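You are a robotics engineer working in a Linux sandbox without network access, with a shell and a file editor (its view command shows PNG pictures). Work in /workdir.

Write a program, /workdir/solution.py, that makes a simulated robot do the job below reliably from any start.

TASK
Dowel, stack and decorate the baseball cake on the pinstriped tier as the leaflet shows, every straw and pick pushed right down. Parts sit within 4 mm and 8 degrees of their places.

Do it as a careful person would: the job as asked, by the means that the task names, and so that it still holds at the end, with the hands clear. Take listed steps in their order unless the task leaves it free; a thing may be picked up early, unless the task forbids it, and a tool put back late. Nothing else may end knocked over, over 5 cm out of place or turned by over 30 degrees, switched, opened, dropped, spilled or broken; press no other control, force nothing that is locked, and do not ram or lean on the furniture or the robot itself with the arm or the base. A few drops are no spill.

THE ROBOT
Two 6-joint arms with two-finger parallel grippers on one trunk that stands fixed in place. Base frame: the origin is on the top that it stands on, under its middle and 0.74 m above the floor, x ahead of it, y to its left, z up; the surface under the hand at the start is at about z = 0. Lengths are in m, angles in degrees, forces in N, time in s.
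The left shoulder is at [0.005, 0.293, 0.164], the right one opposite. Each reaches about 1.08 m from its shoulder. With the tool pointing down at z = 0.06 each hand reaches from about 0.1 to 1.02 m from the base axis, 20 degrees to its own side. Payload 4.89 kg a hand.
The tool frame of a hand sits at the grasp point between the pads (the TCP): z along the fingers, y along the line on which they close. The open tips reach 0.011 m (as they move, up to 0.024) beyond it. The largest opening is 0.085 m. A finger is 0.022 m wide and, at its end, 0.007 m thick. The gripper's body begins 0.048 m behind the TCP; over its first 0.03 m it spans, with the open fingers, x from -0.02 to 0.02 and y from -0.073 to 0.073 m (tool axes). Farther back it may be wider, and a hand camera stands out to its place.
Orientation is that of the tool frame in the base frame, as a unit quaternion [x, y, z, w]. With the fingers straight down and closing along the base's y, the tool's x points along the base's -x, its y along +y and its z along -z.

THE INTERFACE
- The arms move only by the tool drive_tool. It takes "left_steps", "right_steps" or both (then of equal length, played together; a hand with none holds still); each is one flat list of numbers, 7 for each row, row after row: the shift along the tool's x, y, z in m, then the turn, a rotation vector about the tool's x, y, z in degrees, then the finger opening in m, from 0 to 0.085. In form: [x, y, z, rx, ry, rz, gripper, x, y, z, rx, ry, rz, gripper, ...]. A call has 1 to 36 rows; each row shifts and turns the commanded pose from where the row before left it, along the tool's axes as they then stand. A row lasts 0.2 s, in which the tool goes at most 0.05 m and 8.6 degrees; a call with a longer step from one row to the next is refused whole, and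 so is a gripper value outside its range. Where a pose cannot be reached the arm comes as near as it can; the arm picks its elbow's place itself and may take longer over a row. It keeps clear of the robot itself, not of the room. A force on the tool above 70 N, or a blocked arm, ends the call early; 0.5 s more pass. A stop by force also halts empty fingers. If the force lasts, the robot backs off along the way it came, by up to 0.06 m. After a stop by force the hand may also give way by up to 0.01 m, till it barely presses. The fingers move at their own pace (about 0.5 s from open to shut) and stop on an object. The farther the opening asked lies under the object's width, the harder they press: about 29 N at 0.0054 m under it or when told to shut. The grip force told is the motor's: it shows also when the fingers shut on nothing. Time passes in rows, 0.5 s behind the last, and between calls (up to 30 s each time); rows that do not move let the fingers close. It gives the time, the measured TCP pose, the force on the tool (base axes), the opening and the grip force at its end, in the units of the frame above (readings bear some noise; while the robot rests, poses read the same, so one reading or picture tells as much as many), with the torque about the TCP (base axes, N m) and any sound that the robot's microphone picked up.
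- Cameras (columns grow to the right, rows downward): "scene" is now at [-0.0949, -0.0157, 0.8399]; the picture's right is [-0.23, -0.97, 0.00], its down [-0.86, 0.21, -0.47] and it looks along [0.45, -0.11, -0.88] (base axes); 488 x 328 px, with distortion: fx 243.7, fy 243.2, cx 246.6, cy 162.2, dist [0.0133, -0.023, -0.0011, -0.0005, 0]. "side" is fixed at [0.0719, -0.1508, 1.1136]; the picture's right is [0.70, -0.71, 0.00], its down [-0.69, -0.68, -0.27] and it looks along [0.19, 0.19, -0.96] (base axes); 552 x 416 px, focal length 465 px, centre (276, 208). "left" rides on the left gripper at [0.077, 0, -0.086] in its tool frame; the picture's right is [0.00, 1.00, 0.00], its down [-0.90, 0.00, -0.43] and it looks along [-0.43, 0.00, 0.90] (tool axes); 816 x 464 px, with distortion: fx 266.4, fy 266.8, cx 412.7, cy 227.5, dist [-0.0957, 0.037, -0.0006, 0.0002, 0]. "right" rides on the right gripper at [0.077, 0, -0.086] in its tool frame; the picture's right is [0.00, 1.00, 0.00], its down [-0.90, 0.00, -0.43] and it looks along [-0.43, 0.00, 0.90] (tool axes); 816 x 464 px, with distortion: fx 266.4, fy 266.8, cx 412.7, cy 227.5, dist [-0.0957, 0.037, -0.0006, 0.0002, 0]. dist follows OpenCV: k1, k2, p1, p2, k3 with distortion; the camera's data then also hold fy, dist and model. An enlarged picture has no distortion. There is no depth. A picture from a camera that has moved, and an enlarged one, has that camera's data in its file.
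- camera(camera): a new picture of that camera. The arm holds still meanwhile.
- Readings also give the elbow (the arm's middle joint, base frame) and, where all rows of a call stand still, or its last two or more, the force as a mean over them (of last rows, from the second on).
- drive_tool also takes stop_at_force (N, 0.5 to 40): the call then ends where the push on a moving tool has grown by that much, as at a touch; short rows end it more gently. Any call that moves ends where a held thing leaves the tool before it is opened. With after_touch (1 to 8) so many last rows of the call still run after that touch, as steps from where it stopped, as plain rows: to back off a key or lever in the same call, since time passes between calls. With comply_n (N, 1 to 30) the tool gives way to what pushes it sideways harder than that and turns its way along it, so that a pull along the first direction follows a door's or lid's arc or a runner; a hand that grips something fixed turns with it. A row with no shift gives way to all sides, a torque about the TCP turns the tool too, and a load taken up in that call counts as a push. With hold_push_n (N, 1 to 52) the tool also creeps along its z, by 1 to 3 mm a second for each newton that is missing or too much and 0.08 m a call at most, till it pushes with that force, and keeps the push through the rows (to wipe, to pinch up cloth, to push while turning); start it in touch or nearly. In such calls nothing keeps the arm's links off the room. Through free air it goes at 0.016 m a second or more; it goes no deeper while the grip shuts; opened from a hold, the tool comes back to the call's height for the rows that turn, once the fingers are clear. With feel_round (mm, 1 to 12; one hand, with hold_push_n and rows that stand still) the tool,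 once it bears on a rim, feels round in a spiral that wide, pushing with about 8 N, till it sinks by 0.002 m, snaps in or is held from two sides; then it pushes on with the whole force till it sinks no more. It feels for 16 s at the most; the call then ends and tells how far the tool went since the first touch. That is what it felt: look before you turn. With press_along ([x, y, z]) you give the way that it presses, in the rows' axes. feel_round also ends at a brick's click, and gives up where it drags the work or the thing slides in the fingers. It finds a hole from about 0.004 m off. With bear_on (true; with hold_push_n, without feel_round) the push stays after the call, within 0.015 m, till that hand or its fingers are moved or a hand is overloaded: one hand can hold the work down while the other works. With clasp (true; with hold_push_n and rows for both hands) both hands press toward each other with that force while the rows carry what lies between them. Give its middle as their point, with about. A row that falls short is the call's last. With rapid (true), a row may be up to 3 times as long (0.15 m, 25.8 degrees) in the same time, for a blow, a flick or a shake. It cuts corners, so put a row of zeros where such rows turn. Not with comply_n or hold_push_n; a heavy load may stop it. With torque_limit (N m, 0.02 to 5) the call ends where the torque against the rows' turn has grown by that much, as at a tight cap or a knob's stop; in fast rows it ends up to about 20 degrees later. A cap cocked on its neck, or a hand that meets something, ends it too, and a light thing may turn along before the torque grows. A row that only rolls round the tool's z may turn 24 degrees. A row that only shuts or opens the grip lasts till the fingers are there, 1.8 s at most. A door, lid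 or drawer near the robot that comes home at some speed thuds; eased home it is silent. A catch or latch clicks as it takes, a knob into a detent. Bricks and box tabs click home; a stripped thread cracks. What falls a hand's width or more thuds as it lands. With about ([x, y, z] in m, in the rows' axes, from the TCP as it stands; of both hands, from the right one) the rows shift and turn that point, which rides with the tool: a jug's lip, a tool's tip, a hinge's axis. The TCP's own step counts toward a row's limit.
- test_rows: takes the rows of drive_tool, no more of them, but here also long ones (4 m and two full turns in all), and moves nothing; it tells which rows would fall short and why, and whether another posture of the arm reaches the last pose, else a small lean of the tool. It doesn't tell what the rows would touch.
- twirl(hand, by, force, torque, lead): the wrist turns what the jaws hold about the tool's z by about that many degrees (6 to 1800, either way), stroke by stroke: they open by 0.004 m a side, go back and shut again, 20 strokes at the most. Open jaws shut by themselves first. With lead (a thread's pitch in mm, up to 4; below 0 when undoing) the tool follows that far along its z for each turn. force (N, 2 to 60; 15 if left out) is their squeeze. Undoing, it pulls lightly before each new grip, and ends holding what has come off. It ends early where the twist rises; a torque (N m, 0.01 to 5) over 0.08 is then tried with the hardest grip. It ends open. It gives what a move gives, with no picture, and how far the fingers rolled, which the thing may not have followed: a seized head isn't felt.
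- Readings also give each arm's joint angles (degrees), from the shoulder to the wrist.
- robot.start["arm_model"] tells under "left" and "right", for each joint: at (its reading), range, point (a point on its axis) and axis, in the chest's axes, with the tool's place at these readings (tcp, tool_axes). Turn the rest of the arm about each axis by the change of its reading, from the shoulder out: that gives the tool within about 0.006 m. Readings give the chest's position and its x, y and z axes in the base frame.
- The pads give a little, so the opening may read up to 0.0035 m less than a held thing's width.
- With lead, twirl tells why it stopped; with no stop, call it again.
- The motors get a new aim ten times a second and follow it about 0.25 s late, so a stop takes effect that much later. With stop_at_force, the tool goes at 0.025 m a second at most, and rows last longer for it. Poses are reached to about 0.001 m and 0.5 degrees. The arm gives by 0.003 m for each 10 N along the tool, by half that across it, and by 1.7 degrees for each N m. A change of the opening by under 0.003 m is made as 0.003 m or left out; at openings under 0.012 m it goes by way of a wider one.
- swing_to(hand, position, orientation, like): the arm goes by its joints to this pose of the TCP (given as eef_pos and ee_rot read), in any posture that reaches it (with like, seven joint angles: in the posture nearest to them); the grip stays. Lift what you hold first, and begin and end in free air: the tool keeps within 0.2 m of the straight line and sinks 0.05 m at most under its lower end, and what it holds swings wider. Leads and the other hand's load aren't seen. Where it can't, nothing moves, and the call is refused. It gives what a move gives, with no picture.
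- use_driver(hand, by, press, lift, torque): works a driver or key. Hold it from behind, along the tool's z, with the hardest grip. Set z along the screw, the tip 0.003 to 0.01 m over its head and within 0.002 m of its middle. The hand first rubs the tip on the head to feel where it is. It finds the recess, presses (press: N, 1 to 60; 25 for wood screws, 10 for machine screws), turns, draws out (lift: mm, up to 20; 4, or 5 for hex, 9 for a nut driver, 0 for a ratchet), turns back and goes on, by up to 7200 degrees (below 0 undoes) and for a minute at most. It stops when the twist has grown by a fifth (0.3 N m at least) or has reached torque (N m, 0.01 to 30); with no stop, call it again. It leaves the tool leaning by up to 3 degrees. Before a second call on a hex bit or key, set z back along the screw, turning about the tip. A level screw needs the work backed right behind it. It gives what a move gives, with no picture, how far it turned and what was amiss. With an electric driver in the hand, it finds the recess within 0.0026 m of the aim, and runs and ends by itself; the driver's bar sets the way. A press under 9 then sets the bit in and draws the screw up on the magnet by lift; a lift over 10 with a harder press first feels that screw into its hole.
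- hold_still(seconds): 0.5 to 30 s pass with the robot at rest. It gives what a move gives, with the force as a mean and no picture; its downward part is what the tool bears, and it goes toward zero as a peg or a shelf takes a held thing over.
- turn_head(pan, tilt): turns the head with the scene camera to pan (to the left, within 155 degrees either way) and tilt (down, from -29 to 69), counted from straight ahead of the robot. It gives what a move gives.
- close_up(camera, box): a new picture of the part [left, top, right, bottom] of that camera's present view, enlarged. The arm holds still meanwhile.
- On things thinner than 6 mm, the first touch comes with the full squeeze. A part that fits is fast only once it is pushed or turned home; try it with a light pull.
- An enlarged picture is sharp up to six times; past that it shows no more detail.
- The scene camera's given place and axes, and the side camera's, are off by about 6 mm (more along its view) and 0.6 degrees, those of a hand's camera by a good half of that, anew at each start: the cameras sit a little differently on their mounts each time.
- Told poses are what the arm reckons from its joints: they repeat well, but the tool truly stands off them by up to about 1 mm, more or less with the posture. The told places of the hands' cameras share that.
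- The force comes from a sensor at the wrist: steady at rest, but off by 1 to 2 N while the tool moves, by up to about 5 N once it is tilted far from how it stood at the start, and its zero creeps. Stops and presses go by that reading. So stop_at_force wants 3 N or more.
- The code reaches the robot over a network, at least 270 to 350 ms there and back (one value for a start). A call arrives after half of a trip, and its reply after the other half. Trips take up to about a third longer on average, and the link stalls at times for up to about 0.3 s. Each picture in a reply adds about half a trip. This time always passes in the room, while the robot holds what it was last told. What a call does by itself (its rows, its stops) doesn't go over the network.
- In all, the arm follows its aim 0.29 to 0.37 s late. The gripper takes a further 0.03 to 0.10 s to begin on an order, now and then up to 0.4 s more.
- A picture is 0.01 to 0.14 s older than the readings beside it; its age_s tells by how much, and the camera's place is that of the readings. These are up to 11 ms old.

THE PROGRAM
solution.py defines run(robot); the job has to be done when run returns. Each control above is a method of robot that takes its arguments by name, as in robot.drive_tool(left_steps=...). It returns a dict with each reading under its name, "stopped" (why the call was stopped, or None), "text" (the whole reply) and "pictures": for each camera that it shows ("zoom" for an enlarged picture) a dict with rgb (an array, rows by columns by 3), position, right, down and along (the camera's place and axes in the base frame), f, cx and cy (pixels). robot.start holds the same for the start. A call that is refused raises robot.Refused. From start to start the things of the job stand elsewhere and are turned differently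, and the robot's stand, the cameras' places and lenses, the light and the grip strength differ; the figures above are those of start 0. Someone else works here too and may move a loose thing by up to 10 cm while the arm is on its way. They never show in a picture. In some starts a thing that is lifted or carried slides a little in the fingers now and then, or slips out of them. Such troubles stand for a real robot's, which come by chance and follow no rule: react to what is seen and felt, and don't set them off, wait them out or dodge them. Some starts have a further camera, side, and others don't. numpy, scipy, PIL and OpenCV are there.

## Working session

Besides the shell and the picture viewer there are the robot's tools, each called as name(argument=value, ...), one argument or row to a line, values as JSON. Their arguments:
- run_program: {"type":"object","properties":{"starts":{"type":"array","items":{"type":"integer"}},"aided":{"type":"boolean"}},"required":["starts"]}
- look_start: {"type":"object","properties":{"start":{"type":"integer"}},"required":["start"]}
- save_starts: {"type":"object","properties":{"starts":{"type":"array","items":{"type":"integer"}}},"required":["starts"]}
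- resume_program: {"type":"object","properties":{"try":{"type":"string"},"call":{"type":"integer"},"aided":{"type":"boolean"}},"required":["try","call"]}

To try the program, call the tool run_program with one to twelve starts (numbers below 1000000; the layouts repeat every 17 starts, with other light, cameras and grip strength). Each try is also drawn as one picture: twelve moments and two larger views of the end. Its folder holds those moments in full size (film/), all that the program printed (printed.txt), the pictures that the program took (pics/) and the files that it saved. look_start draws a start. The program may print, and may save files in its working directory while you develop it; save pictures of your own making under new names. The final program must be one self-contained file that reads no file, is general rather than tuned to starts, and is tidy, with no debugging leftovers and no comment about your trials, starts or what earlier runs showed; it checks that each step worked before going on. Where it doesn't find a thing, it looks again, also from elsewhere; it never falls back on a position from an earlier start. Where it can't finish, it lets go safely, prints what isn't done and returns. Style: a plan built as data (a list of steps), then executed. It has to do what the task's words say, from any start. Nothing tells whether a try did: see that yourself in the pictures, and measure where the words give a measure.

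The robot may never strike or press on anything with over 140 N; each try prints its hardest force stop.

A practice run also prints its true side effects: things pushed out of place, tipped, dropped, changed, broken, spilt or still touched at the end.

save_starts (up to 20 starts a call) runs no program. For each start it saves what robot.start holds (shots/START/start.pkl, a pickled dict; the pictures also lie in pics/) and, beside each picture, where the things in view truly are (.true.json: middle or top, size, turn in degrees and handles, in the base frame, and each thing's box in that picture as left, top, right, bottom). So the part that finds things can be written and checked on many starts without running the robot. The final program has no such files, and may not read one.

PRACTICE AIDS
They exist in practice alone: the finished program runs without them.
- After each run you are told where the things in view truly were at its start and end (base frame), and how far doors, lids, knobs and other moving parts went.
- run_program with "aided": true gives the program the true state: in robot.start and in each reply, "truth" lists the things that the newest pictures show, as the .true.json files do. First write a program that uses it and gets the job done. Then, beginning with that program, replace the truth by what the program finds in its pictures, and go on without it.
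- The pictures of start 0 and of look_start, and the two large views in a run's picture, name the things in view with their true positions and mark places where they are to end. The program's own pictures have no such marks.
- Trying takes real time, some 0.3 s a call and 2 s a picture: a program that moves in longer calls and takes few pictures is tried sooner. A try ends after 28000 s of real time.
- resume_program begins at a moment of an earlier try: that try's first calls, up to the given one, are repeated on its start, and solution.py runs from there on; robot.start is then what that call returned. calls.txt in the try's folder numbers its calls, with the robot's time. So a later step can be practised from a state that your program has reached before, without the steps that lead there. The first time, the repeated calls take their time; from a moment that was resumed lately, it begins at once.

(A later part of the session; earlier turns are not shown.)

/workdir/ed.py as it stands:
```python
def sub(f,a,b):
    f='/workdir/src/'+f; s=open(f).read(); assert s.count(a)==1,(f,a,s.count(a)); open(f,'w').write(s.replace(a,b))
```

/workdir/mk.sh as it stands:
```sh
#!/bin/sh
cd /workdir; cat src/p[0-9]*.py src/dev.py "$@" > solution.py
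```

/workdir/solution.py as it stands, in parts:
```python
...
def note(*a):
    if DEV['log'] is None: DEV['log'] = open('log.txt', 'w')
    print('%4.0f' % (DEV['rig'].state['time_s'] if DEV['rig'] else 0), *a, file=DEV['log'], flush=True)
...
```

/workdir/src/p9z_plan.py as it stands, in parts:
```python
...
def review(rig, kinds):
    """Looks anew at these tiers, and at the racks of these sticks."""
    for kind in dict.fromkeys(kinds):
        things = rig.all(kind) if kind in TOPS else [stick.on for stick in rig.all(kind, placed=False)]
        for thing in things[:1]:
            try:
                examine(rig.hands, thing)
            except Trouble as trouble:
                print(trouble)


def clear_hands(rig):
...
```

```bash
cd /workdir; cut -c1-170 runs/076_start58/log.txt
```

```text
 594 topple 0.010502298846840858 [-0.8085 -0.4668  0.3584]
 603 ball [-0.5  0.2  0. ]
 622 pinch [  0.1   0.  -24.8] 0.08 17.6
 648 measure ball 0.3 [2. 8.]
 648 lying 0.53 0.09 [ 0.4581 -0.5699  0.0455] [-0.3731  0.2841 -0.8832]
 653 measure ball 0.3 [10. -8.]
 653 lying 0.48 0.08 [ 0.4575 -0.5711  0.0455] [-0.3964  0.2278 -0.8894]
 653 ball [ 0.4575 -0.5711  0.    ] (153, -30) base[0.454, -0.569, 0.04] y-46.0 t154 z[-0.019, 0.099]
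 653 stance right 5.2 28
 653 hook 6 [(0, -28)] [ 0.5004 -0.5664  0.    ]
 672 touch [ 0.2 -0.1  3.7] [1.1 0.5 0.5]
 676   part None [ 0.6 -0.1 -3.3] [ 0.6 -0.1  2.1] base[0.469, -0.574, 0.041] y-53.0 t133 z[-0.029, 0.11]
 681   part None [-0.4  0.7 -3.2] [0.6 0.8 3.7] base[0.483, -0.573, 0.042] y-73.0 t117 z[-0.033, 0.116]
 686   part None [ 0.8 -0.4 -0.8] [ 1.  -0.1  3. ] base[0.498, -0.571, 0.044] y-98.0 t98 z[-0.026, 0.115]
 700 measure ball 0.28 [-22. -16.]
 700 lying 0.37 0.41 [ 0.5027 -0.5747  0.0455] [-0.9389  0.3135 -0.1423]
 700 ball [ 0.5027 -0.5747  0.    ] (98, -18) base[0.495, -0.574, 0.045] y-94.0 t100 z[-0.026, 0.115]
 700 stance right 1.1 8
 700 turn [(0, -8)] [ 0.57   -0.56    0.0455] 64 [ 0.1308 -0.0476 -0.9903] [-0.4145 -0.718  -0.5592]
 732 pinch [ -0.9  -0.2 -25. ] 0.0804 18.1
 732   pinched base[0.496, -0.573, 0.045] y-94.0 t100 z[-0.026, 0.115]
 738   lifted 17.0 base[0.491, -0.571, 0.103] y-95.0 t100 z[0.033, 0.174]
 743   swung 16.8 base[0.569, -0.565, 0.132] y-80.0 t36 z[0.062, 0.201]
 758 measure ball 0.95 [4. 4.]
 758 ball [ 0.5835 -0.539   0.    ] False base[0.583, -0.538, 0.039] y-70.0 t0 z[0.0, 0.078]
```

```bash
cd /workdir; grep -n "class Trouble" -B3 -A10 src/p1_arm.py; sed -n 1,25p src/p1_arm.py; cat > /tmp/e.py <<'E'
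from ed import sub
sub('p9z_plan.py','''        except Trouble as trouble:
            print(f'{step.name}: {trouble}')
            note('TROUBLE', trouble)  # dev
''','''        except (Trouble, ValueError, IndexError, cv2.error) as trouble:
            print(f'{step.name}: {trouble}')
            note('TROUBLE', trouble, '' if isinstance(trouble, Trouble) else __import__('traceback').format_exc())  # dev
''')
E
python3 /tmp/e.py; ./mk.sh; python3 -m py_compile solution.py; python3 -m pyflakes solution.py 2>/dev/null | head; cat res.sh
```

```text
13-UP = np.array([0.0, 0.0, 1.0])
14-
15-
16:class Trouble(Exception):
17-    """A step did not work out."""
18-
19-
20-class OutOfReach(Trouble):
21-    """No arm has a free posture for it."""
22-
23-
24-# ---------------------------------------------------------------- geometry
25-
26-def wrap(degrees, period=360.0):
import itertools
from contextlib import contextmanager, suppress
from dataclasses import astuple, dataclass, field, replace
from functools import cached_property

import cv2
import numpy as np
from scipy.ndimage import maximum_filter1d
from scipy.optimize import least_squares, linear_sum_assignment
from scipy.signal import find_peaks
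from scipy.spatial.transform import Rotation

UP = np.array([0.0, 0.0, 1.0])


class Trouble(Exception):
    """A step did not work out."""


class OutOfReach(Trouble):
    """No arm has a free posture for it."""


# ---------------------------------------------------------------- geometry

#!/bin/sh
# res.sh RUN STEPNAME : build a solution that goes on after that step
cd /workdir; n=$(echo "$2" | tr ' ' '_'); w=runs/$1/w_$n.world; [ -f $w ] || w=runs/$1/w.world
cat > /tmp/r.py <<F
def _resume(rig, steps):
    load_world(rig, pickle.loads(WORLD)); return steps[[s.name for s in steps].index('$2') + 1:]
DEV['resume'] = _resume
_Rig = Rig
def Rig(robot):
    robot.start.setdefault('pictures', {}); return _Rig(robot)
F
./mkw.sh $w /tmp/r.py; python3 -c "
import pickle,solution; w=pickle.load(open('$w','rb')); t=w.get('time')
if t: print([l for l in open('runs/$1/calls.txt') if float(l.split()[1])<=t+0.05][-1])"
```

run_program(
  starts=[85,86,87,88,89,90,91,92,93,94,95,96],
  aided=true,
)

```text
start 85: the program ran to its end; ended at 1065 s after 430 calls; force stops 0; side effects: none; picture: runs/077_start85/film.png
truly, at the start (base frame, m): pinstriped tier middle [0.359, -0.081, 0.054], turned -88.0 degrees; grass tier middle [0.398, 0.17, 0.031], turned -90.0 degrees; baseball tier middle [0.427, -0.385, 0.039], turned -58.0 degrees; long dowel straw middle [0.157, 0.104, 0.067], turned 93.0 degrees; long dowel straw middle [0.197, 0.199, 0.067], turned 93.0 degrees; long dowel straw middle [0.2, 0.153, 0.067], turned 93.0 degrees; long dowel straw middle [0.203, 0.107, 0.067], turned 93.0 degrees; short dowel straw middle [0.148, 0.242, 0.049], turned 93.0 degrees; short dowel straw middle [0.151, 0.196, 0.049], turned 93.0 degrees; short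 dowel straw middle [0.154, 0.15, 0.049], turned 93.0 degrees; centre rod middle [0.194, 0.245, 0.099], turned 93.0 degrees; bat candle middle [0.159, -0.284, 0.063], turned 118.0 degrees; bat candle middle [0.181, -0.325, 0.063], turned 118.0 degrees; bat candle middle [0.202, -0.365, 0.063], turned 118.0 degrees; bat candle middle [0.224, -0.406, 0.063], turned 118.0 degrees; bat candle middle [0.221, -0.303, 0.063], turned 118.0 degrees
truly, at the end (base frame, m): pinstriped tier middle [0.358, -0.081, 0.054], turned -88.0 degrees; grass tier middle [0.358, -0.082, 0.138], turned -88.0 degrees; baseball tier middle [0.358, -0.082, 0.208], turned -90.0 degrees; long dowel straw middle [0.39, -0.111, 0.059], turned 102.0 degrees; long dowel straw middle [0.326, -0.051, 0.059], turned 79.0 degrees; long dowel straw middle [0.328, -0.113, 0.059], turned 80.0 degrees; long dowel straw middle [0.388, -0.05, 0.059], turned 92.0 degrees; short dowel straw middle [0.389, -0.082, 0.14], turned 79.0 degrees; short dowel straw middle [0.342, -0.056, 0.14], turned 87.0 degrees; short dowel straw middle [0.343, -0.11, 0.14], turned 90.0 degrees; centre rod middle [0.358, -0.081, 0.106], turned 65.0 degrees; bat candle middle [0.323, -0.159, 0.128], turned 128.0 degrees; bat candle middle [0.287, -0.129, 0.128], turned -83.0 degrees; bat candle middle [0.274, -0.084, 0.128], turned -43.0 degrees; bat candle middle [0.284, -0.039, 0.128], turned -133.0 degrees; bat candle middle [0.318, -0.005, 0.128], turned 97.0 degrees
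done

start 86: the program ran to its end; ended at 839 s after 297 calls; force stops 0; side effects: none; picture: runs/077_start86/film.png
truly, at the start (base frame, m): pinstriped tier middle [0.329, -0.012, 0.054], turned -91.0 degrees; grass tier middle [0.416, 0.222, 0.031], turned -84.0 degrees; baseball tier middle [0.577, -0.231, 0.039], turned -160.0 degrees; long dowel straw middle [0.234, 0.173, 0.067], turned 93.0 degrees; long dowel straw middle [0.276, 0.267, 0.067], turned 93.0 degrees; long dowel straw middle [0.278, 0.221, 0.067], turned 93.0 degrees; long dowel straw middle [0.28, 0.175, 0.067], turned 93.0 degrees; short dowel straw middle [0.228, 0.311, 0.049], turned 93.0 degrees; short dowel straw middle [0.23, 0.265, 0.049], turned 93.0 degrees; short dowel straw middle [0.232, 0.219, 0.049], turned 93.0 degrees; centre rod middle [0.274, 0.313, 0.099], turned 93.0 degrees; bat candle middle [0.266, -0.213, 0.063], turned 61.0 degrees; bat candle middle [0.244, -0.253, 0.063], turned 61.0 degrees; bat candle middle [0.221, -0.294, 0.063], turned 61.0 degrees; bat candle middle [0.199, -0.334, 0.063], turned 61.0 degrees; bat candle middle [0.284, -0.275, 0.063], turned 61.0 degrees
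truly, at the end (base frame, m): pinstriped tier middle [0.329, -0.012, 0.053], turned -91.0 degrees; grass tier middle [0.327, -0.01, 0.137], turned -92.0 degrees; baseball tier middle [0.379, -0.254, 0.045], turned -8.0 degrees; long dowel straw middle [0.358, -0.042, 0.059], turned 51.0 degrees; long dowel straw middle [0.299, 0.019, 0.059], turned 53.0 degrees; long dowel straw middle [0.298, -0.041, 0.059], turned 55.0 degrees; long dowel straw middle [0.36, 0.018, 0.059], turned 77.0 degrees; short dowel straw middle [0.358, -0.012, 0.139], turned 37.0 degrees; short dowel straw middle [0.313, 0.017, 0.139], turned 97.0 degrees; short dowel straw middle [0.311, -0.037, 0.139], turned 66.0 degrees; centre rod middle [0.328, -0.011, 0.105], turned 53.0 degrees; bat candle middle [0.265, -0.213, 0.063], turned 61.0 degrees; bat candle middle [0.243, -0.253, 0.063], turned 61.0 degrees; bat candle middle [0.221, -0.294, 0.063], turned 61.0 degrees; bat candle middle [0.199, -0.334, 0.063], turned 61.0 degrees; bat candle middle [0.284, -0.275, 0.063], turned 61.0 degrees
ball: the ball has slipped out
ball: the ball lies where it cannot be stood up
ball: the ball lies where it cannot be stood up
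ball: the ball lies where it cannot be stood up
ball: the ball lies where it cannot be stood up
ball: the ball lies where it cannot be stood up
ball: the ball lies where it cannot be stood up
ball: the ball lies where it cannot be stood up
not done: ball, candle 1, candle 2, candle 3, candle 4, candle 5, red pennant, yellow pennant, star

start 87: the program ran to its end; ended at 1065 s after 430 calls; force stops 0; side effects: none; picture: runs/077_start87/film.png
truly, at the start (base frame, m): pinstriped tier middle [0.353, -0.121, 0.054], turned -93.0 degrees; grass tier middle [0.44, 0.161, 0.031], turned -83.0 degrees; baseball tier middle [0.45, -0.379, 0.039], turned 57.0 degrees; long dowel straw middle [0.27, 0.053, 0.067], turned 94.0 degrees; long dowel straw middle [0.309, 0.148, 0.067], turned 94.0 degrees; long dowel straw middle [0.312, 0.102, 0.067], turned 94.0 degrees; long dowel straw middle [0.316, 0.056, 0.067], turned 94.0 degrees; short dowel straw middle [0.261, 0.191, 0.049], turned 94.0 degrees; short dowel straw middle [0.264, 0.145, 0.049], turned 94.0 degrees; short dowel straw middle [0.267, 0.099, 0.049], turned 94.0 degrees; centre rod middle [0.306, 0.194, 0.099], turned 94.0 degrees; bat candle middle [0.209, -0.34, 0.063], turned 106.0 degrees; bat candle middle [0.222, -0.384, 0.063], turned 106.0 degrees; bat candle middle [0.235, -0.428, 0.063], turned 106.0 degrees; bat candle middle [0.247, -0.473, 0.063], turned 106.0 degrees; bat candle middle [0.266, -0.371, 0.063], turned 106.0 degrees
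truly, at the end (base frame, m): pinstriped tier middle [0.353, -0.121, 0.054], turned -93.0 degrees; grass tier middle [0.353, -0.122, 0.138], turned -93.0 degrees; baseball tier middle [0.353, -0.12, 0.208], turned -92.0 degrees; long dowel straw middle [0.382, -0.153, 0.059], turned 86.0 degrees; long dowel straw middle [0.325, -0.089, 0.059], turned 79.0 degrees; long dowel straw middle [0.322, -0.15, 0.059], turned 77.0 degrees; long dowel straw middle [0.385, -0.093, 0.059], turned 86.0 degrees; short dowel straw middle [0.384, -0.125, 0.14], turned 120.0 degrees; short dowel straw middle [0.34, -0.095, 0.14], turned 117.0 degrees; short dowel straw middle [0.336, -0.149, 0.14], turned 75.0 degrees; centre rod middle [0.353, -0.121, 0.106], turned 60.0 degrees; bat candle middle [0.278, -0.162, 0.128], turned 95.0 degrees; bat candle middle [0.268, -0.115, 0.128], turned -144.0 degrees; bat candle middle [0.282, -0.072, 0.128], turned 166.0 degrees; bat candle middle [0.311, -0.195, 0.128], turned -14.0 degrees; bat candle middle [0.32, -0.041, 0.128], turned 105.0 degrees
grass tier: the grass tier is not where it was
done

start 88: the program ran to its end; ended at 1109 s after 451 calls; force stops 0; side effects: none; picture: runs/077_start88/film.png
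truly, at the start (base frame, m): pinstriped tier middle [0.362, -0.035, 0.054], turned -91.0 degrees; grass tier middle [0.345, 0.266, 0.031], turned -91.0 degrees; baseball tier middle [0.373, -0.254, 0.039], turned 93.0 degrees; long dowel straw middle [0.151, 0.171, 0.067], turned 80.0 degrees; long dowel straw middle [0.212, 0.254, 0.067], turned 80.0 degrees; long dowel straw middle [0.204, 0.208, 0.067], turned 80.0 degrees; long dowel straw middle [0.196, 0.163, 0.067], turned 80.0 degrees; short dowel straw middle [0.175, 0.307, 0.049], turned 80.0 degrees; short dowel straw middle [0.167, 0.262, 0.049], turned 80.0 degrees; short dowel straw middle [0.159, 0.216, 0.049], turned 80.0 degrees; centre rod middle [0.22, 0.299, 0.099], turned 80.0 degrees; bat candle middle [0.177, -0.244, 0.063], turned 102.0 degrees; bat candle middle [0.186, -0.289, 0.063], turned 102.0 degrees; bat candle middle [0.196, -0.334, 0.063], turned 102.0 degrees; bat candle middle [0.205, -0.379, 0.063], turned 102.0 degrees; bat candle middle [0.231, -0.28, 0.063], turned 102.0 degrees
truly, at the end (base frame, m): pinstriped tier middle [0.362, -0.035, 0.054], turned -91.0 degrees; grass tier middle [0.362, -0.035, 0.138], turned -91.0 degrees; baseball tier middle [0.362, -0.035, 0.208], turned -91.0 degrees; long dowel straw middle [0.392, -0.067, 0.059], turned 78.0 degrees; long dowel straw middle [0.332, -0.005, 0.059], turned 56.0 degrees; long dowel straw middle [0.332, -0.066, 0.059], turned 54.0 degrees; long dowel straw middle [0.393, -0.005, 0.059], turned 72.0 degrees; short dowel straw middle [0.394, -0.034, 0.14], turned 30.0 degrees; short dowel straw middle [0.347, -0.007, 0.14], turned 75.0 degrees; short dowel straw middle [0.346, -0.061, 0.14], turned 65.0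 degrees; centre rod middle [0.363, -0.035, 0.106], turned 23.0 degrees; bat candle middle [0.323, -0.112, 0.128], turned 161.0 degrees; bat candle middle [0.29, 0.011, 0.128], turned -179.0 degrees; bat candle middle [0.288, -0.08, 0.128], turned -1.0 degrees; bat candle middle [0.277, -0.034, 0.128], turned -58.0 degrees; bat candle middle [0.326, 0.042, 0.128], turned 110.0 degrees
done

start 89: the program ran to its end; ended at 1171 s after 436 calls; force stops 0; side effects: none; picture: runs/077_start89/film.png
truly, at the start (base frame, m): pinstriped tier middle [0.315, -0.429, 0.054], turned -94.0 degrees; grass tier middle [0.431, -0.18, 0.031], turned -86.0 degrees; baseball tier middle [0.369, -0.666, 0.039], turned -27.0 degrees; long dowel straw middle [0.26, -0.231, 0.067], turned 90.0 degrees; long dowel straw middle [0.306, -0.139, 0.067], turned 90.0 degrees; long dowel straw middle [0.306, -0.185, 0.067], turned 90.0 degrees; long dowel straw middle [0.306, -0.231, 0.067], turned 90.0 degrees; short dowel straw middle [0.26, -0.093, 0.049], turned 90.0 degrees; short dowel straw middle [0.26, -0.139, 0.049], turned 90.0 degrees; short dowel straw middle [0.26, -0.185, 0.049], turned 90.0 degrees; centre rod middle [0.306, -0.093, 0.099], turned 90.0 degrees; bat candle middle [0.189, -0.653, 0.063], turned 86.0 degrees; bat candle middle [0.185, -0.698, 0.063], turned 86.0 degrees; bat candle middle [0.182, -0.744, 0.063], turned 86.0 degrees; bat candle middle [0.178, -0.79, 0.063], turned 86.0 degrees; bat candle middle [0.231, -0.702, 0.063], turned 86.0 degrees
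truly, at the end (base frame, m): pinstriped tier middle [0.388, -0.476, 0.054], turned -94.0 degrees; grass tier middle [0.388, -0.474, 0.138], turned -94.0 degrees; baseball tier middle [0.389, -0.476, 0.208], turned -95.0 degrees; long dowel straw middle [0.416, -0.509, 0.059], turned 27.0 degrees; long dowel straw middle [0.36, -0.444, 0.059], turned 30.0 degrees; long dowel straw middle [0.356, -0.504, 0.059], turned 29.0 degrees; long dowel straw middle [0.421, -0.448, 0.059], turned 52.0 degrees; short dowel straw middle [0.419, -0.476, 0.14], turned 21.0 degrees; short dowel straw middle [0.375, -0.446, 0.14], turned 67.0 degrees; short dowel straw middle [0.371, -0.499, 0.14], turned 103.0 degrees; centre rod middle [0.388, -0.476, 0.106], turned 23.0 degrees; bat candle middle [0.302, -0.47, 0.128], turned -154.0 degrees; bat candle middle [0.312, -0.516, 0.128], turned 96.0 degrees; bat candle middle [0.345, -0.551, 0.128], turned -145.0 degrees; bat candle middle [0.356, -0.397, 0.128], turned -164.0 degrees; bat candle middle [0.318, -0.425, 0.128], turned 137.0 degrees
ball: the ball is not where it was
done

start 90: the program ran to its end; ended at 1040 s after 418 calls; force stops 0; side effects: none; picture: runs/077_start90/film.png
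truly, at the start (base frame, m): pinstriped tier middle [0.298, -0.067, 0.054], turned -92.0 degrees; grass tier middle [0.399, 0.203, 0.031], turned -91.0 degrees; baseball tier middle [0.404, -0.3, 0.039], turned -174.0 degrees; long dowel straw middle [0.219, 0.12, 0.067], turned 97.0 degrees; long dowel straw middle [0.254, 0.217, 0.067], turned 97.0 degrees; long dowel straw middle [0.259, 0.171, 0.067], turned 97.0 degrees; long dowel straw middle [0.264, 0.125, 0.067], turned 97.0 degrees; short dowel straw middle [0.203, 0.257, 0.049], turned 97.0 degrees; short dowel straw middle [0.208, 0.211, 0.049], turned 97.0 degrees; short dowel straw middle [0.213, 0.166, 0.049], turned 97.0 degrees; centre rod middle [0.248, 0.262, 0.099], turned 97.0 degrees; bat candle middle [0.153, -0.308, 0.063], turned 115.0 degrees; bat candle middle [0.173, -0.35, 0.063], turned 115.0 degrees; bat candle middle [0.192, -0.391, 0.063], turned 115.0 degrees; bat candle middle [0.212, -0.433, 0.063], turned 115.0 degrees; bat candle middle [0.214, -0.33, 0.063], turned 115.0 degrees
truly, at the end (base frame, m): pinstriped tier middle [0.297, -0.067, 0.054], turned -92.0 degrees; grass tier middle [0.296, -0.067, 0.138], turned -91.0 degrees; baseball tier middle [0.296, -0.068, 0.208], turned -92.0 degrees; long dowel straw middle [0.327, -0.098, 0.059], turned 89.0 degrees; long dowel straw middle [0.268, -0.035, 0.059], turned 70.0 degrees; long dowel straw middle [0.266, -0.097, 0.059], turned 62.0 degrees; long dowel straw middle [0.329, -0.037, 0.059], turned 82.0 degrees; short dowel straw middle [0.327, -0.068, 0.14], turned 56.0 degrees; short dowel straw middle [0.28, -0.041, 0.14], turned 123.0 degrees; short dowel straw middle [0.28, -0.094, 0.14], turned 73.0 degrees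; centre rod middle [0.297, -0.067, 0.106], turned 52.0 degrees; bat candle middle [0.226, -0.019, 0.128], turned -175.0 degrees; bat candle middle [0.211, -0.064, 0.128], turned -135.0 degrees; bat candle middle [0.223, -0.11, 0.128], turned -105.0 degrees; bat candle middle [0.257, -0.142, 0.128], turned -5.0 degrees; bat candle middle [0.262, 0.013, 0.128], turned 105.0 degrees
done

start 91: the program ran to its end; ended at 1109 s after 451 calls; force stops 0; side effects: none; picture: runs/077_start91/film.png
truly, at the start (base frame, m): pinstriped tier middle [0.354, -0.025, 0.054], turned 89.0 degrees; grass tier middle [0.418, 0.244, 0.031], turned -73.0 degrees; baseball tier middle [0.49, -0.252, 0.039], turned 164.0 degrees; long dowel straw middle [0.206, 0.169, 0.067], turned 78.0 degrees; long dowel straw middle [0.271, 0.249, 0.067], turned 78.0 degrees; long dowel straw middle [0.261, 0.204, 0.067], turned 78.0 degrees; long dowel straw middle [0.251, 0.159, 0.067], turned 78.0 degrees; short dowel straw middle [0.236, 0.304, 0.049], turned 78.0 degrees; short dowel straw middle [0.226, 0.259, 0.049], turned 78.0 degrees; short dowel straw middle [0.216, 0.214, 0.049], turned 78.0 degrees; centre rod middle [0.281, 0.294, 0.099], turned 78.0 degrees; bat candle middle [0.197, -0.355, 0.063], turned 113.0 degrees; bat candle middle [0.215, -0.397, 0.063], turned 113.0 degrees; bat candle middle [0.221, -0.295, 0.063], turned 113.0 degrees; pennant middle [0.192, -0.227, 0.072], turned 113.0 degrees; pennant middle [0.269, -0.405, 0.072], turned -67.0 degrees
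truly, at the end (base frame, m): pinstriped tier middle [0.354, -0.025, 0.053], turned 89.0 degrees; grass tier middle [0.355, -0.025, 0.138], turned -32.0 degrees; baseball tier middle [0.355, -0.027, 0.208], turned 89.0 degrees; long dowel straw middle [0.324, 0.006, 0.059], turned 78.0 degrees; long dowel straw middle [0.384, -0.055, 0.059], turned 55.0 degrees; long dowel straw middle [0.386, 0.005, 0.059], turned 55.0 degrees; long dowel straw middle [0.324, -0.054, 0.059], turned 55.0 degrees; short dowel straw middle [0.371, 0.001, 0.139], turned 70.0 degrees; short dowel straw middle [0.324, -0.024, 0.139], turned 41.0 degrees; short dowel straw middle [0.369, -0.052, 0.139], turned 53.0 degrees; centre rod middle [0.354, -0.025, 0.106], turned 47.0 degrees; bat candle middle [0.393, 0.052, 0.128], turned 143.0 degrees; bat candle middle [0.426, -0.073, 0.128], turned 172.0 degrees; bat candle middle [0.44, -0.026, 0.128], turned 133.0 degrees; bat candle middle [0.428, 0.02, 0.128], turned 146.0 degrees; bat candle middle [0.391, -0.103, 0.128], turned -87.0 degrees
done

start 92: the program ran to its end; ended at 1082 s after 429 calls; force stops 0; side effects: none; picture: runs/077_start92/film.png
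truly, at the start (base frame, m): pinstriped tier middle [0.352, -0.223, 0.054], turned -90.0 degrees; grass tier middle [0.442, 0.009, 0.031], turned -87.0 degrees; baseball tier middle [0.517, -0.555, 0.039], turned -144.0 degrees; long dowel straw middle [0.238, -0.054, 0.067], turned 86.0 degrees; long dowel straw middle [0.291, 0.034, 0.067], turned 86.0 degrees; long dowel straw middle [0.288, -0.011, 0.067], turned 86.0 degrees; long dowel straw middle [0.284, -0.057, 0.067], turned 86.0 degrees; short dowel straw middle [0.249, 0.084, 0.049], turned 86.0 degrees; short dowel straw middle [0.245, 0.038, 0.049], turned 86.0 degrees; short dowel straw middle [0.242, -0.008, 0.049], turned 86.0 degrees; centre rod middle [0.295, 0.08, 0.099], turned 86.0 degrees; bat candle middle [0.331, -0.486, 0.063], turned 95.0 degrees; bat candle middle [0.335, -0.532, 0.063], turned 95.0 degrees; bat candle middle [0.339, -0.578, 0.063], turned 95.0 degrees; bat candle middle [0.343, -0.624, 0.063], turned 95.0 degrees; bat candle middle [0.381, -0.528, 0.063], turned 95.0 degrees
truly, at the end (base frame, m): pinstriped tier middle [0.352, -0.223, 0.054], turned -90.0 degrees; grass tier middle [0.353, -0.223, 0.138], turned -90.0 degrees; baseball tier middle [0.352, -0.221, 0.208], turned -89.0 degrees; long dowel straw middle [0.382, -0.254, 0.059], turned 41.0 degrees; long dowel straw middle [0.322, -0.193, 0.059], turned 68.0 degrees; long dowel straw middle [0.321, -0.253, 0.059], turned 45.0 degrees; long dowel straw middle [0.382, -0.193, 0.059], turned 66.0 degrees; short dowel straw middle [0.384, -0.223, 0.14], turned 135.0 degrees; short dowel straw middle [0.338, -0.196, 0.14], turned 81.0 degrees; short dowel straw middle [0.338, -0.25, 0.14], turned 60.0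 degrees; centre rod middle [0.352, -0.223, 0.106], turned 70.0 degrees; bat candle middle [0.266, -0.223, 0.128], turned 65.0 degrees; bat candle middle [0.278, -0.267, 0.128], turned 96.0 degrees; bat candle middle [0.278, -0.177, 0.128], turned 85.0 degrees; bat candle middle [0.314, -0.145, 0.128], turned 175.0 degrees; bat candle middle [0.314, -0.3, 0.128], turned 95.0 degrees
done

start 93: the program ran to its end; ended at 1248 s after 484 calls; force stops 0; side effects: none; picture: runs/077_start93/film.png
truly, at the start (base frame, m): pinstriped tier middle [0.369, -0.425, 0.054], turned -89.0 degrees; grass tier middle [0.428, -0.161, 0.031], turned -80.0 degrees; baseball tier middle [0.439, -0.676, 0.039], turned 46.0 degrees; long dowel straw middle [0.264, -0.253, 0.067], turned 94.0 degrees; long dowel straw middle [0.304, -0.158, 0.067], turned 94.0 degrees; long dowel straw middle [0.307, -0.204, 0.067], turned 94.0 degrees; long dowel straw middle [0.31, -0.25, 0.067], turned 94.0 degrees; short dowel straw middle [0.255, -0.116, 0.049], turned 94.0 degrees; short dowel straw middle [0.258, -0.161, 0.049], turned 94.0 degrees; short dowel straw middle [0.261, -0.207, 0.049], turned 94.0 degrees; centre rod middle [0.3, -0.112, 0.099], turned 94.0 degrees; bat candle middle [0.172, -0.625, 0.063], turned 98.0 degrees; bat candle middle [0.178, -0.671, 0.063], turned 98.0 degrees; bat candle middle [0.184, -0.717, 0.063], turned 98.0 degrees; bat candle middle [0.19, -0.762, 0.063], turned 98.0 degrees; bat candle middle [0.223, -0.665, 0.063], turned 98.0 degrees
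truly, at the end (base frame, m): pinstriped tier middle [0.381, -0.441, 0.054], turned -90.0 degrees; grass tier middle [0.38, -0.441, 0.138], turned -89.0 degrees; baseball tier middle [0.381, -0.441, 0.208], turned -89.0 degrees; long dowel straw middle [0.412, -0.47, 0.059], turned 56.0 degrees; long dowel straw middle [0.351, -0.41, 0.059], turned 52.0 degrees; long dowel straw middle [0.351, -0.471, 0.059], turned 42.0 degrees; long dowel straw middle [0.411, -0.41, 0.059], turned 65.0 degrees; short dowel straw middle [0.411, -0.441, 0.14], turned 101.0 degrees; short dowel straw middle [0.363, -0.415, 0.14], turned 61.0 degrees; short dowel straw middle [0.365, -0.469, 0.14], turned 35.0 degrees; centre rod middle [0.381, -0.441, 0.106], turned 35.0 degrees; bat candle middle [0.296, -0.441, 0.128], turned -114.0 degrees; bat candle middle [0.309, -0.486, 0.128], turned -73.0 degrees; bat candle middle [0.345, -0.517, 0.128], turned -66.0 degrees; bat candle middle [0.343, -0.363, 0.128], turned -153.0 degrees; bat candle middle [0.308, -0.395, 0.128], turned -73.0 degrees
ball: the ball has slipped out
done

start 94: the program ran to its end; ended at 1113 s after 431 calls; force stops 0; side effects: none; picture: runs/077_start94/film.png
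truly, at the start (base frame, m): pinstriped tier middle [0.39, -0.124, 0.054], turned -90.0 degrees; grass tier middle [0.433, 0.146, 0.031], turned -93.0 degrees; baseball tier middle [0.566, -0.334, 0.039], turned -18.0 degrees; long dowel straw middle [0.197, 0.059, 0.067], turned 107.0 degrees; long dowel straw middle [0.214, 0.161, 0.067], turned 107.0 degrees; long dowel straw middle [0.227, 0.117, 0.067], turned 107.0 degrees; long dowel straw middle [0.241, 0.073, 0.067], turned 107.0 degrees; centre rod middle [0.2, 0.205, 0.099], turned 107.0 degrees; bat candle middle [0.289, -0.353, 0.063], turned 84.0 degrees; bat candle middle [0.284, -0.399, 0.063], turned 84.0 degrees; bat candle middle [0.279, -0.444, 0.063], turned 84.0 degrees; bat candle middle [0.274, -0.49, 0.063], turned 84.0 degrees; bat candle middle [0.33, -0.404, 0.063], turned 84.0 degrees; pennant middle [0.338, -0.33, 0.072], turned 84.0 degrees; pennant middle [0.317, -0.523, 0.072], turned -96.0 degrees; star topper middle [0.325, -0.449, 0.061], turned -96.0 degrees
truly, at the end (base frame, m): pinstriped tier middle [0.389, -0.125, 0.054], turned -90.0 degrees; grass tier middle [0.389, -0.123, 0.138], turned -90.0 degrees; baseball tier middle [0.389, -0.125, 0.208], turned -89.0 degrees; long dowel straw middle [0.42, -0.155, 0.059], turned 103.0 degrees; long dowel straw middle [0.359, -0.094, 0.059], turned 95.0 degrees; long dowel straw middle [0.36, -0.155, 0.059], turned 102.0 degrees; long dowel straw middle [0.419, -0.094, 0.059], turned 99.0 degrees; short dowel straw middle [0.421, -0.122, 0.14], turned 156.0 degrees; short dowel straw middle [0.374, -0.095, 0.14], turned 146.0 degrees; short dowel straw middle [0.374, -0.149, 0.14], turned 100.0 degrees; centre rod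 middle [0.389, -0.124, 0.106], turned 81.0 degrees; bat candle middle [0.351, -0.202, 0.128], turned 134.0 degrees; bat candle middle [0.316, -0.17, 0.128], turned 94.0 degrees; bat candle middle [0.303, -0.124, 0.128], turned -56.0 degrees; bat candle middle [0.316, -0.079, 0.128], turned -126.0 degrees; bat candle middle [0.352, -0.048, 0.128], turned 104.0 degrees
ball: the ball is not where it was
done

start 95: the program ran to its end; ended at 1109 s after 435 calls; force stops 0; side effects: none; picture: runs/077_start95/film.png
truly, at the start (base frame, m): pinstriped tier middle [0.333, -0.119, 0.054], turned 95.0 degrees; grass tier middle [0.362, 0.116, 0.031], turned -82.0 degrees; baseball tier middle [0.465, -0.385, 0.039], turned -29.0 degrees; long dowel straw middle [0.175, 0.063, 0.067], turned 104.0 degrees; long dowel straw middle [0.198, 0.163, 0.067], turned 104.0 degrees; long dowel straw middle [0.209, 0.118, 0.067], turned 104.0 degrees; long dowel straw middle [0.22, 0.073, 0.067], turned 104.0 degrees; short dowel straw middle [0.142, 0.197, 0.049], turned 104.0 degrees; short dowel straw middle [0.153, 0.152, 0.049], turned 104.0 degrees; short dowel straw middle [0.164, 0.107, 0.049], turned 104.0 degrees; centre rod middle [0.187, 0.208, 0.099], turned 104.0 degrees; bat candle middle [0.261, -0.388, 0.063], turned 68.0 degrees; bat candle middle [0.244, -0.431, 0.063], turned 68.0 degrees; bat candle middle [0.226, -0.474, 0.063], turned 68.0 degrees; bat candle middle [0.209, -0.516, 0.063], turned 68.0 degrees; bat candle middle [0.286, -0.449, 0.063], turned 68.0 degrees
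truly, at the end (base frame, m): pinstriped tier middle [0.333, -0.119, 0.054], turned 96.0 degrees; grass tier middle [0.332, -0.119, 0.138], turned -144.0 degrees; baseball tier middle [0.333, -0.12, 0.208], turned 94.0 degrees; long dowel straw middle [0.299, -0.092, 0.059], turned 106.0 degrees; long dowel straw middle [0.366, -0.145, 0.059], turned 92.0 degrees; long dowel straw middle [0.361, -0.086, 0.059], turned 94.0 degrees; long dowel straw middle [0.306, -0.152, 0.059], turned 94.0 degrees; short dowel straw middle [0.35, -0.144, 0.14], turned 143.0 degrees; short dowel straw middle [0.345, -0.091, 0.14], turned 102.0 degrees; short dowel straw middle [0.302, -0.123, 0.14], turned 70.0 degrees; centre rod middle [0.333, -0.119, 0.106], turned 82.0 degrees; bat candle middle [0.361, -0.039, 0.128], turned 150.0 degrees; bat candle middle [0.41, -0.157, 0.128], turned 8.0 degrees; bat candle middle [0.419, -0.11, 0.128], turned 48.0 degrees; bat candle middle [0.401, -0.066, 0.128], turned 158.0 degrees; bat candle middle [0.379, -0.192, 0.128], turned -72.0 degrees
ball: the ball is not where it was
done

start 96: the program ran to its end; ended at 1096 s after 424 calls; force stops 0; side effects: none; picture: runs/077_start96/film.png
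truly, at the start (base frame, m): pinstriped tier middle [0.307, -0.08, 0.054], turned -93.0 degrees; grass tier middle [0.35, 0.181, 0.031], turned -108.0 degrees; baseball tier middle [0.47, -0.316, 0.039], turned 49.0 degrees; long dowel straw middle [0.142, 0.107, 0.067], turned 85.0 degrees; long dowel straw middle [0.197, 0.194, 0.067], turned 85.0 degrees; long dowel straw middle [0.192, 0.148, 0.067], turned 85.0 degrees; long dowel straw middle [0.188, 0.102, 0.067], turned 85.0 degrees; short dowel straw middle [0.155, 0.244, 0.049], turned 85.0 degrees; short dowel straw middle [0.151, 0.198, 0.049], turned 85.0 degrees; short dowel straw middle [0.147, 0.152, 0.049], turned 85.0 degrees; centre rod middle [0.201, 0.24, 0.099], turned 85.0 degrees; bat candle middle [0.228, -0.352, 0.063], turned 108.0 degrees; bat candle middle [0.243, -0.396, 0.063], turned 108.0 degrees; bat candle middle [0.257, -0.44, 0.063], turned 108.0 degrees; bat candle middle [0.272, -0.483, 0.063], turned 108.0 degrees; bat candle middle [0.286, -0.381, 0.063], turned 108.0 degrees
truly, at the end (base frame, m): pinstriped tier middle [0.306, -0.08, 0.054], turned -93.0 degrees; grass tier middle [0.306, -0.08, 0.138], turned -93.0 degrees; baseball tier middle [0.307, -0.08, 0.208], turned -94.0 degrees; long dowel straw middle [0.334, -0.111, 0.059], turned 86.0 degrees; long dowel straw middle [0.277, -0.047, 0.059], turned 71.0 degrees; long dowel straw middle [0.274, -0.108, 0.059], turned 63.0 degrees; long dowel straw middle [0.338, -0.051, 0.059], turned 86.0 degrees; short dowel straw middle [0.337, -0.083, 0.14], turned 55.0 degrees; short dowel straw middle [0.292, -0.052, 0.14], turned 119.0 degrees; short dowel straw middle [0.29, -0.106, 0.14], turned 94.0 degrees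; centre rod middle [0.306, -0.08, 0.106], turned 56.0 degrees; bat candle middle [0.22, -0.075, 0.128], turned -152.0 degrees; bat candle middle [0.231, -0.121, 0.128], turned 99.0 degrees; bat candle middle [0.235, -0.029, 0.128], turned -175.0 degrees; bat candle middle [0.264, -0.154, 0.128], turned -1.0 degrees; bat candle middle [0.273, 0.0, 0.128], turned 98.0 degrees
done
```

```bash
cd /workdir; ls *.py | tr '\n' ' '; ls runs/077_start85/film; for s in 85 87 88; do echo "-- $s"; sed -n '/== red pennant/,$p' runs/077_start$s/log.txt | cut -c1-200; done
```

```text
cam.py dv.py e1.py e10.py e11.py e12.py e13.py e14.py e15.py e16.py e17.py e18.py e19.py e2.py e20.py e21.py e22.py e23.py e24.py e25.py e26.py e27.py e28.py e3.py e4.py e5.py e6.py e7.py e8.py e9.py ed.py lay.py lib0.py m1.py ortho.py p9a_old.py p9a_old2.py p9a_old3.py sim.py solution.py t_46.py t_6.py t_63.py t_68.py t_a.py t_aim.py t_b.py t_b12.py t_back.py t_ball.py t_bare.py t_bare2.py t_bare3.py t_be.py t_bs.py t_c.py t_cal.py t_cl.py t_cl2.py t_cl3.py t_col.py t_dent.py t_fake.py t_fp.py t_g.py t_gap.py t_hg.py t_hook.py t_kin.py t_leaf.py t_leaf2.py t_lie.py t_ly.py t_ly2.py t_ly3.py t_m.py t_mc.py t_mc2.py t_mc3.py t_nb.py t_p.py t_plan.py t_pre.py t_r.py t_r2.py t_r3.py t_rb.py t_rim.py t_roll.py t_roll2.py t_room.py t_room2.py t_s.py t_sil.py t_sil2.py t_sit.py t_st.py t_tip0.py t_tip1.py t_tip2.py t_v.py t_w.py t_wall.py t_x.py t_yaw.py tile.py 00_0s.png
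01_57s.png
02_89s.png
03_134s.png
04_194s.png
05_277s.png
06_346s.png
07_478s.png
08_657s.png
09_862s.png
10_957s.png
11_1065s.png
-- 85
 880 == red pennant
 880 stance right 0.7 0
 892 pre red pennant 0.64 1.0 [-0.   4.6]
 900 grip 0 0.0061 1.3
 903 grip 0.0004 0.0061 0.6
 906 grip 0.0004 0.0061 0.0
 909 grip 0.0008 0.0061 0.0
 912 grip 0.0008 0.0058 4.2
 920 hole 1.01 [-0.3  0.1] 0.4
 923 bare [1.93 2.09 2.24]
 927 tip 1.2 [-0.8 -0.1] 1.4
 935 entry 3 [ 0.3 -1.2 -7.8]
 941 home 23.3 True
 944 stands 0.76 0.9 [-0.9  6.9]
 944 true  [ 0.4077 -0.0118  0.107 ]
 944 == yellow pennant
 944 stance right 1.2 0
 951 pre yellow pennant 0.53 1.0 [ 3.1 -3.5]
 959 grip 0 0.0061 0.1
 962 grip 0.0004 0.0061 0.1
 965 grip 0.0004 0.0061 0.0
 968 grip 0.0008 0.0061 0.2
 972 grip 0.0008 0.0058 4.0
 978 hole 0.84 [ 0.  -0.2] 0.57
 981 bare [1.51 1.63 1.68]
 984 tip 0.83 [1.2 0.8] -0.4
 993 entry 3 [ 0.5 -0.1 -8.2]
 999 home 23.9 True
1002 stands 0.43 0.97 [ 0.3 -6.2]
1002 true  [ 0.4128 -0.1476  0.107 ]
1002 == star
1002 stance right 1.4 8
1012 pre star 0.81 1.0 [0.6 0.2]
1019 grip 0 0.0079 0.6
1022 grip 0.0004 0.0083 0.0
1026 grip 0.0004 0.0076 2.9
1028 grip 0.0008 0.0079 1.5
1032 grip 0.0008 0.0079 1.1
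1035 grip 0.0012 0.0076 4.7
1041 hole 0.84 [-2.  -0.2] 0.07
1044 tip 1.13 [-0.4  0.8] 1.4
1052 entry 3 [-0.4  0.3 -9.1]
1058 home 22.1 True
1062 stands 0.93 1.0 [-0.2 -0.7]
1062 true  [ 0.3556 -0.0808  0.247 ]
-- 87
 884 == red pennant
 884 stance right 0.8 0
 895 pre red pennant 0.67 1.0 [-2.1  4.8]
 902 grip 0 0.0059 1.0
 906 grip 0.0004 0.0059 0.1
 909 grip 0.0004 0.0059 0.0
 912 grip 0.0008 0.0056 3.6
 919 hole 1.11 [-0.6 -0.1] 0.5
 922 bare [1.84 2.1  2.21]
 926 tip 0.81 [1.  0.9] 0.1
 934 entry 3 [-0.3  0.5 -7.7]
 940 home 23.7 True
 944 stands 0.73 1.0 [0.1 7. ]
 944 true  [ 0.4102 -0.0555  0.107 ]
 944 == yellow pennant
 944 stance right 1.1 8
 951 pre yellow pennant 0.78 1.0 [ 1.2 -3.9]
 959 grip 0 0.0059 0.3
 962 grip 0.0004 0.0059 0.1
 965 grip 0.0004 0.0059 0.0
 968 grip 0.0008 0.0056 3.4
 971 grip 0.0008 0.0059 0.0
 974 grip 0.0012 0.0056 4.4
 980 hole 0.98 [ 0.1 -0.1] 0.58
 983 bare [1.06 1.58 1.62]
 986 tip 1.02 [0.6 0.1] 0.4
 995 entry 3 [-0.9  0.6 -8. ]
1001 home 23.5 True
1005 stands 0.49 1.0 [-0.7 -6.6]
1005 true  [ 0.4025 -0.1907  0.107 ]
1005 == star
1005 stance right 1.0 8
1010 pre star 0.71 1.0 [-0.1  0.3]
1018 grip 0 0.008 0.2
1021 grip 0.0004 0.008 0.2
1024 grip 0.0004 0.0084 0.0
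1027 grip 0.0008 0.0077 3.2
1030 grip 0.0008 0.008 0.8
1034 grip 0.0012 0.0077 4.6
1040 hole 0.79 [0.4 0.2] 0.08
1044 tip 0.77 [ 0.8 -0. ] -0.2
1052 entry 3 [-0.1 -0.1 -8.6]
1057 home 22.8 True
1061 stands 0.88 1.0 [-0.2  0.2]
1061 true  [ 0.3534 -0.1197  0.247 ]
-- 88
 901 == red pennant
 901 stance right 1.3 8
 914 pre red pennant 0.72 0.88 [-4.1  5.6]
 921 grip 0 0.0061 2.2
 924 grip 0.0004 0.0064 0.5
 927 grip 0.0004 0.0064 0.0
 930 grip 0.0008 0.0061 3.3
 933 grip 0.0008 0.0064 0.1
 936 grip 0.0012 0.0061 5.5
 944 hole 0.81 [-0.3 -0.6] 0.28
 947 bare [1.85 2.12 2.36]
 950 tip 0.07 [-6.  -0.2] -4.1
 953 tip 0.08 [-0.8  4.5] 1.2
 957 tip -0.01 [-5.6  0.2] -3.8
 960 tip 0.44 [-6.9 12. ] 4.9
 964 tip -0.01 [-5.4 -0.9] 3.5
 966 tip 0.27 [ 3.1 -4.1] 1.3
 970 tip -0.0 [-5.6 -1. ] 3.9
 972 tip -0.0 [-5.4 -0.7] 0.9
 976 tip 0.27 [ 3.2 -3.5] 4.6
 979 tip 0.62 [ 0.3 -3.2] 1.0
 987 entry 3 [ 0.1  0.5 -8.6]
 993 home 23.2 True
 996 stands 0.61 0.69 [0.2 6.8]
 996 true  [0.4141 0.0317 0.107 ]
 996 == yellow pennant
 996 stance right 0.5 0
1003 pre yellow pennant 0.7 1.0 [ 0.2 -1.9]
1011 grip 0 0.0061 0.1
1014 grip 0.0004 0.0061 0.0
1017 grip 0.0004 0.0061 0.1
1020 grip 0.0008 0.0055 5.0
1026 hole 0.89 [ 0.1 -0.7] 0.38
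1029 bare [1.51 1.64 1.66]
1032 tip 1.07 [-0.8 -1. ] -1.2
1040 entry 3 [ 0.1 -0.7 -8.6]
1046 home 23.3 True
1050 stands 0.43 1.0 [ 0.9 -6.9]
1050 true  [ 0.4129 -0.1039  0.107 ]
1050 == star
1050 stance right 0.9 8
1055 pre star 0.68 1.0 [-2.3  1.9]
1062 grip 0 0.0081 0.5
1065 grip 0.0004 0.0081 0.1
1068 grip 0.0004 0.0084 0.0
1071 grip 0.0008 0.0075 3.3
1074 grip 0.0008 0.0081 2.2
1077 grip 0.0012 0.0055 22.6
1085 hole 0.85 [ 1.7 -1.3] 0.0
1088 tip 0.59 [-1.4 -3.4] -1.5
1096 entry 3 [ 0.2 -0.  -8. ]
1102 home 22.2 True
1105 stands 0.5 1.0 [ 1.8 -0.6]
1105 true  [ 0.3606 -0.0364  0.247 ]
```

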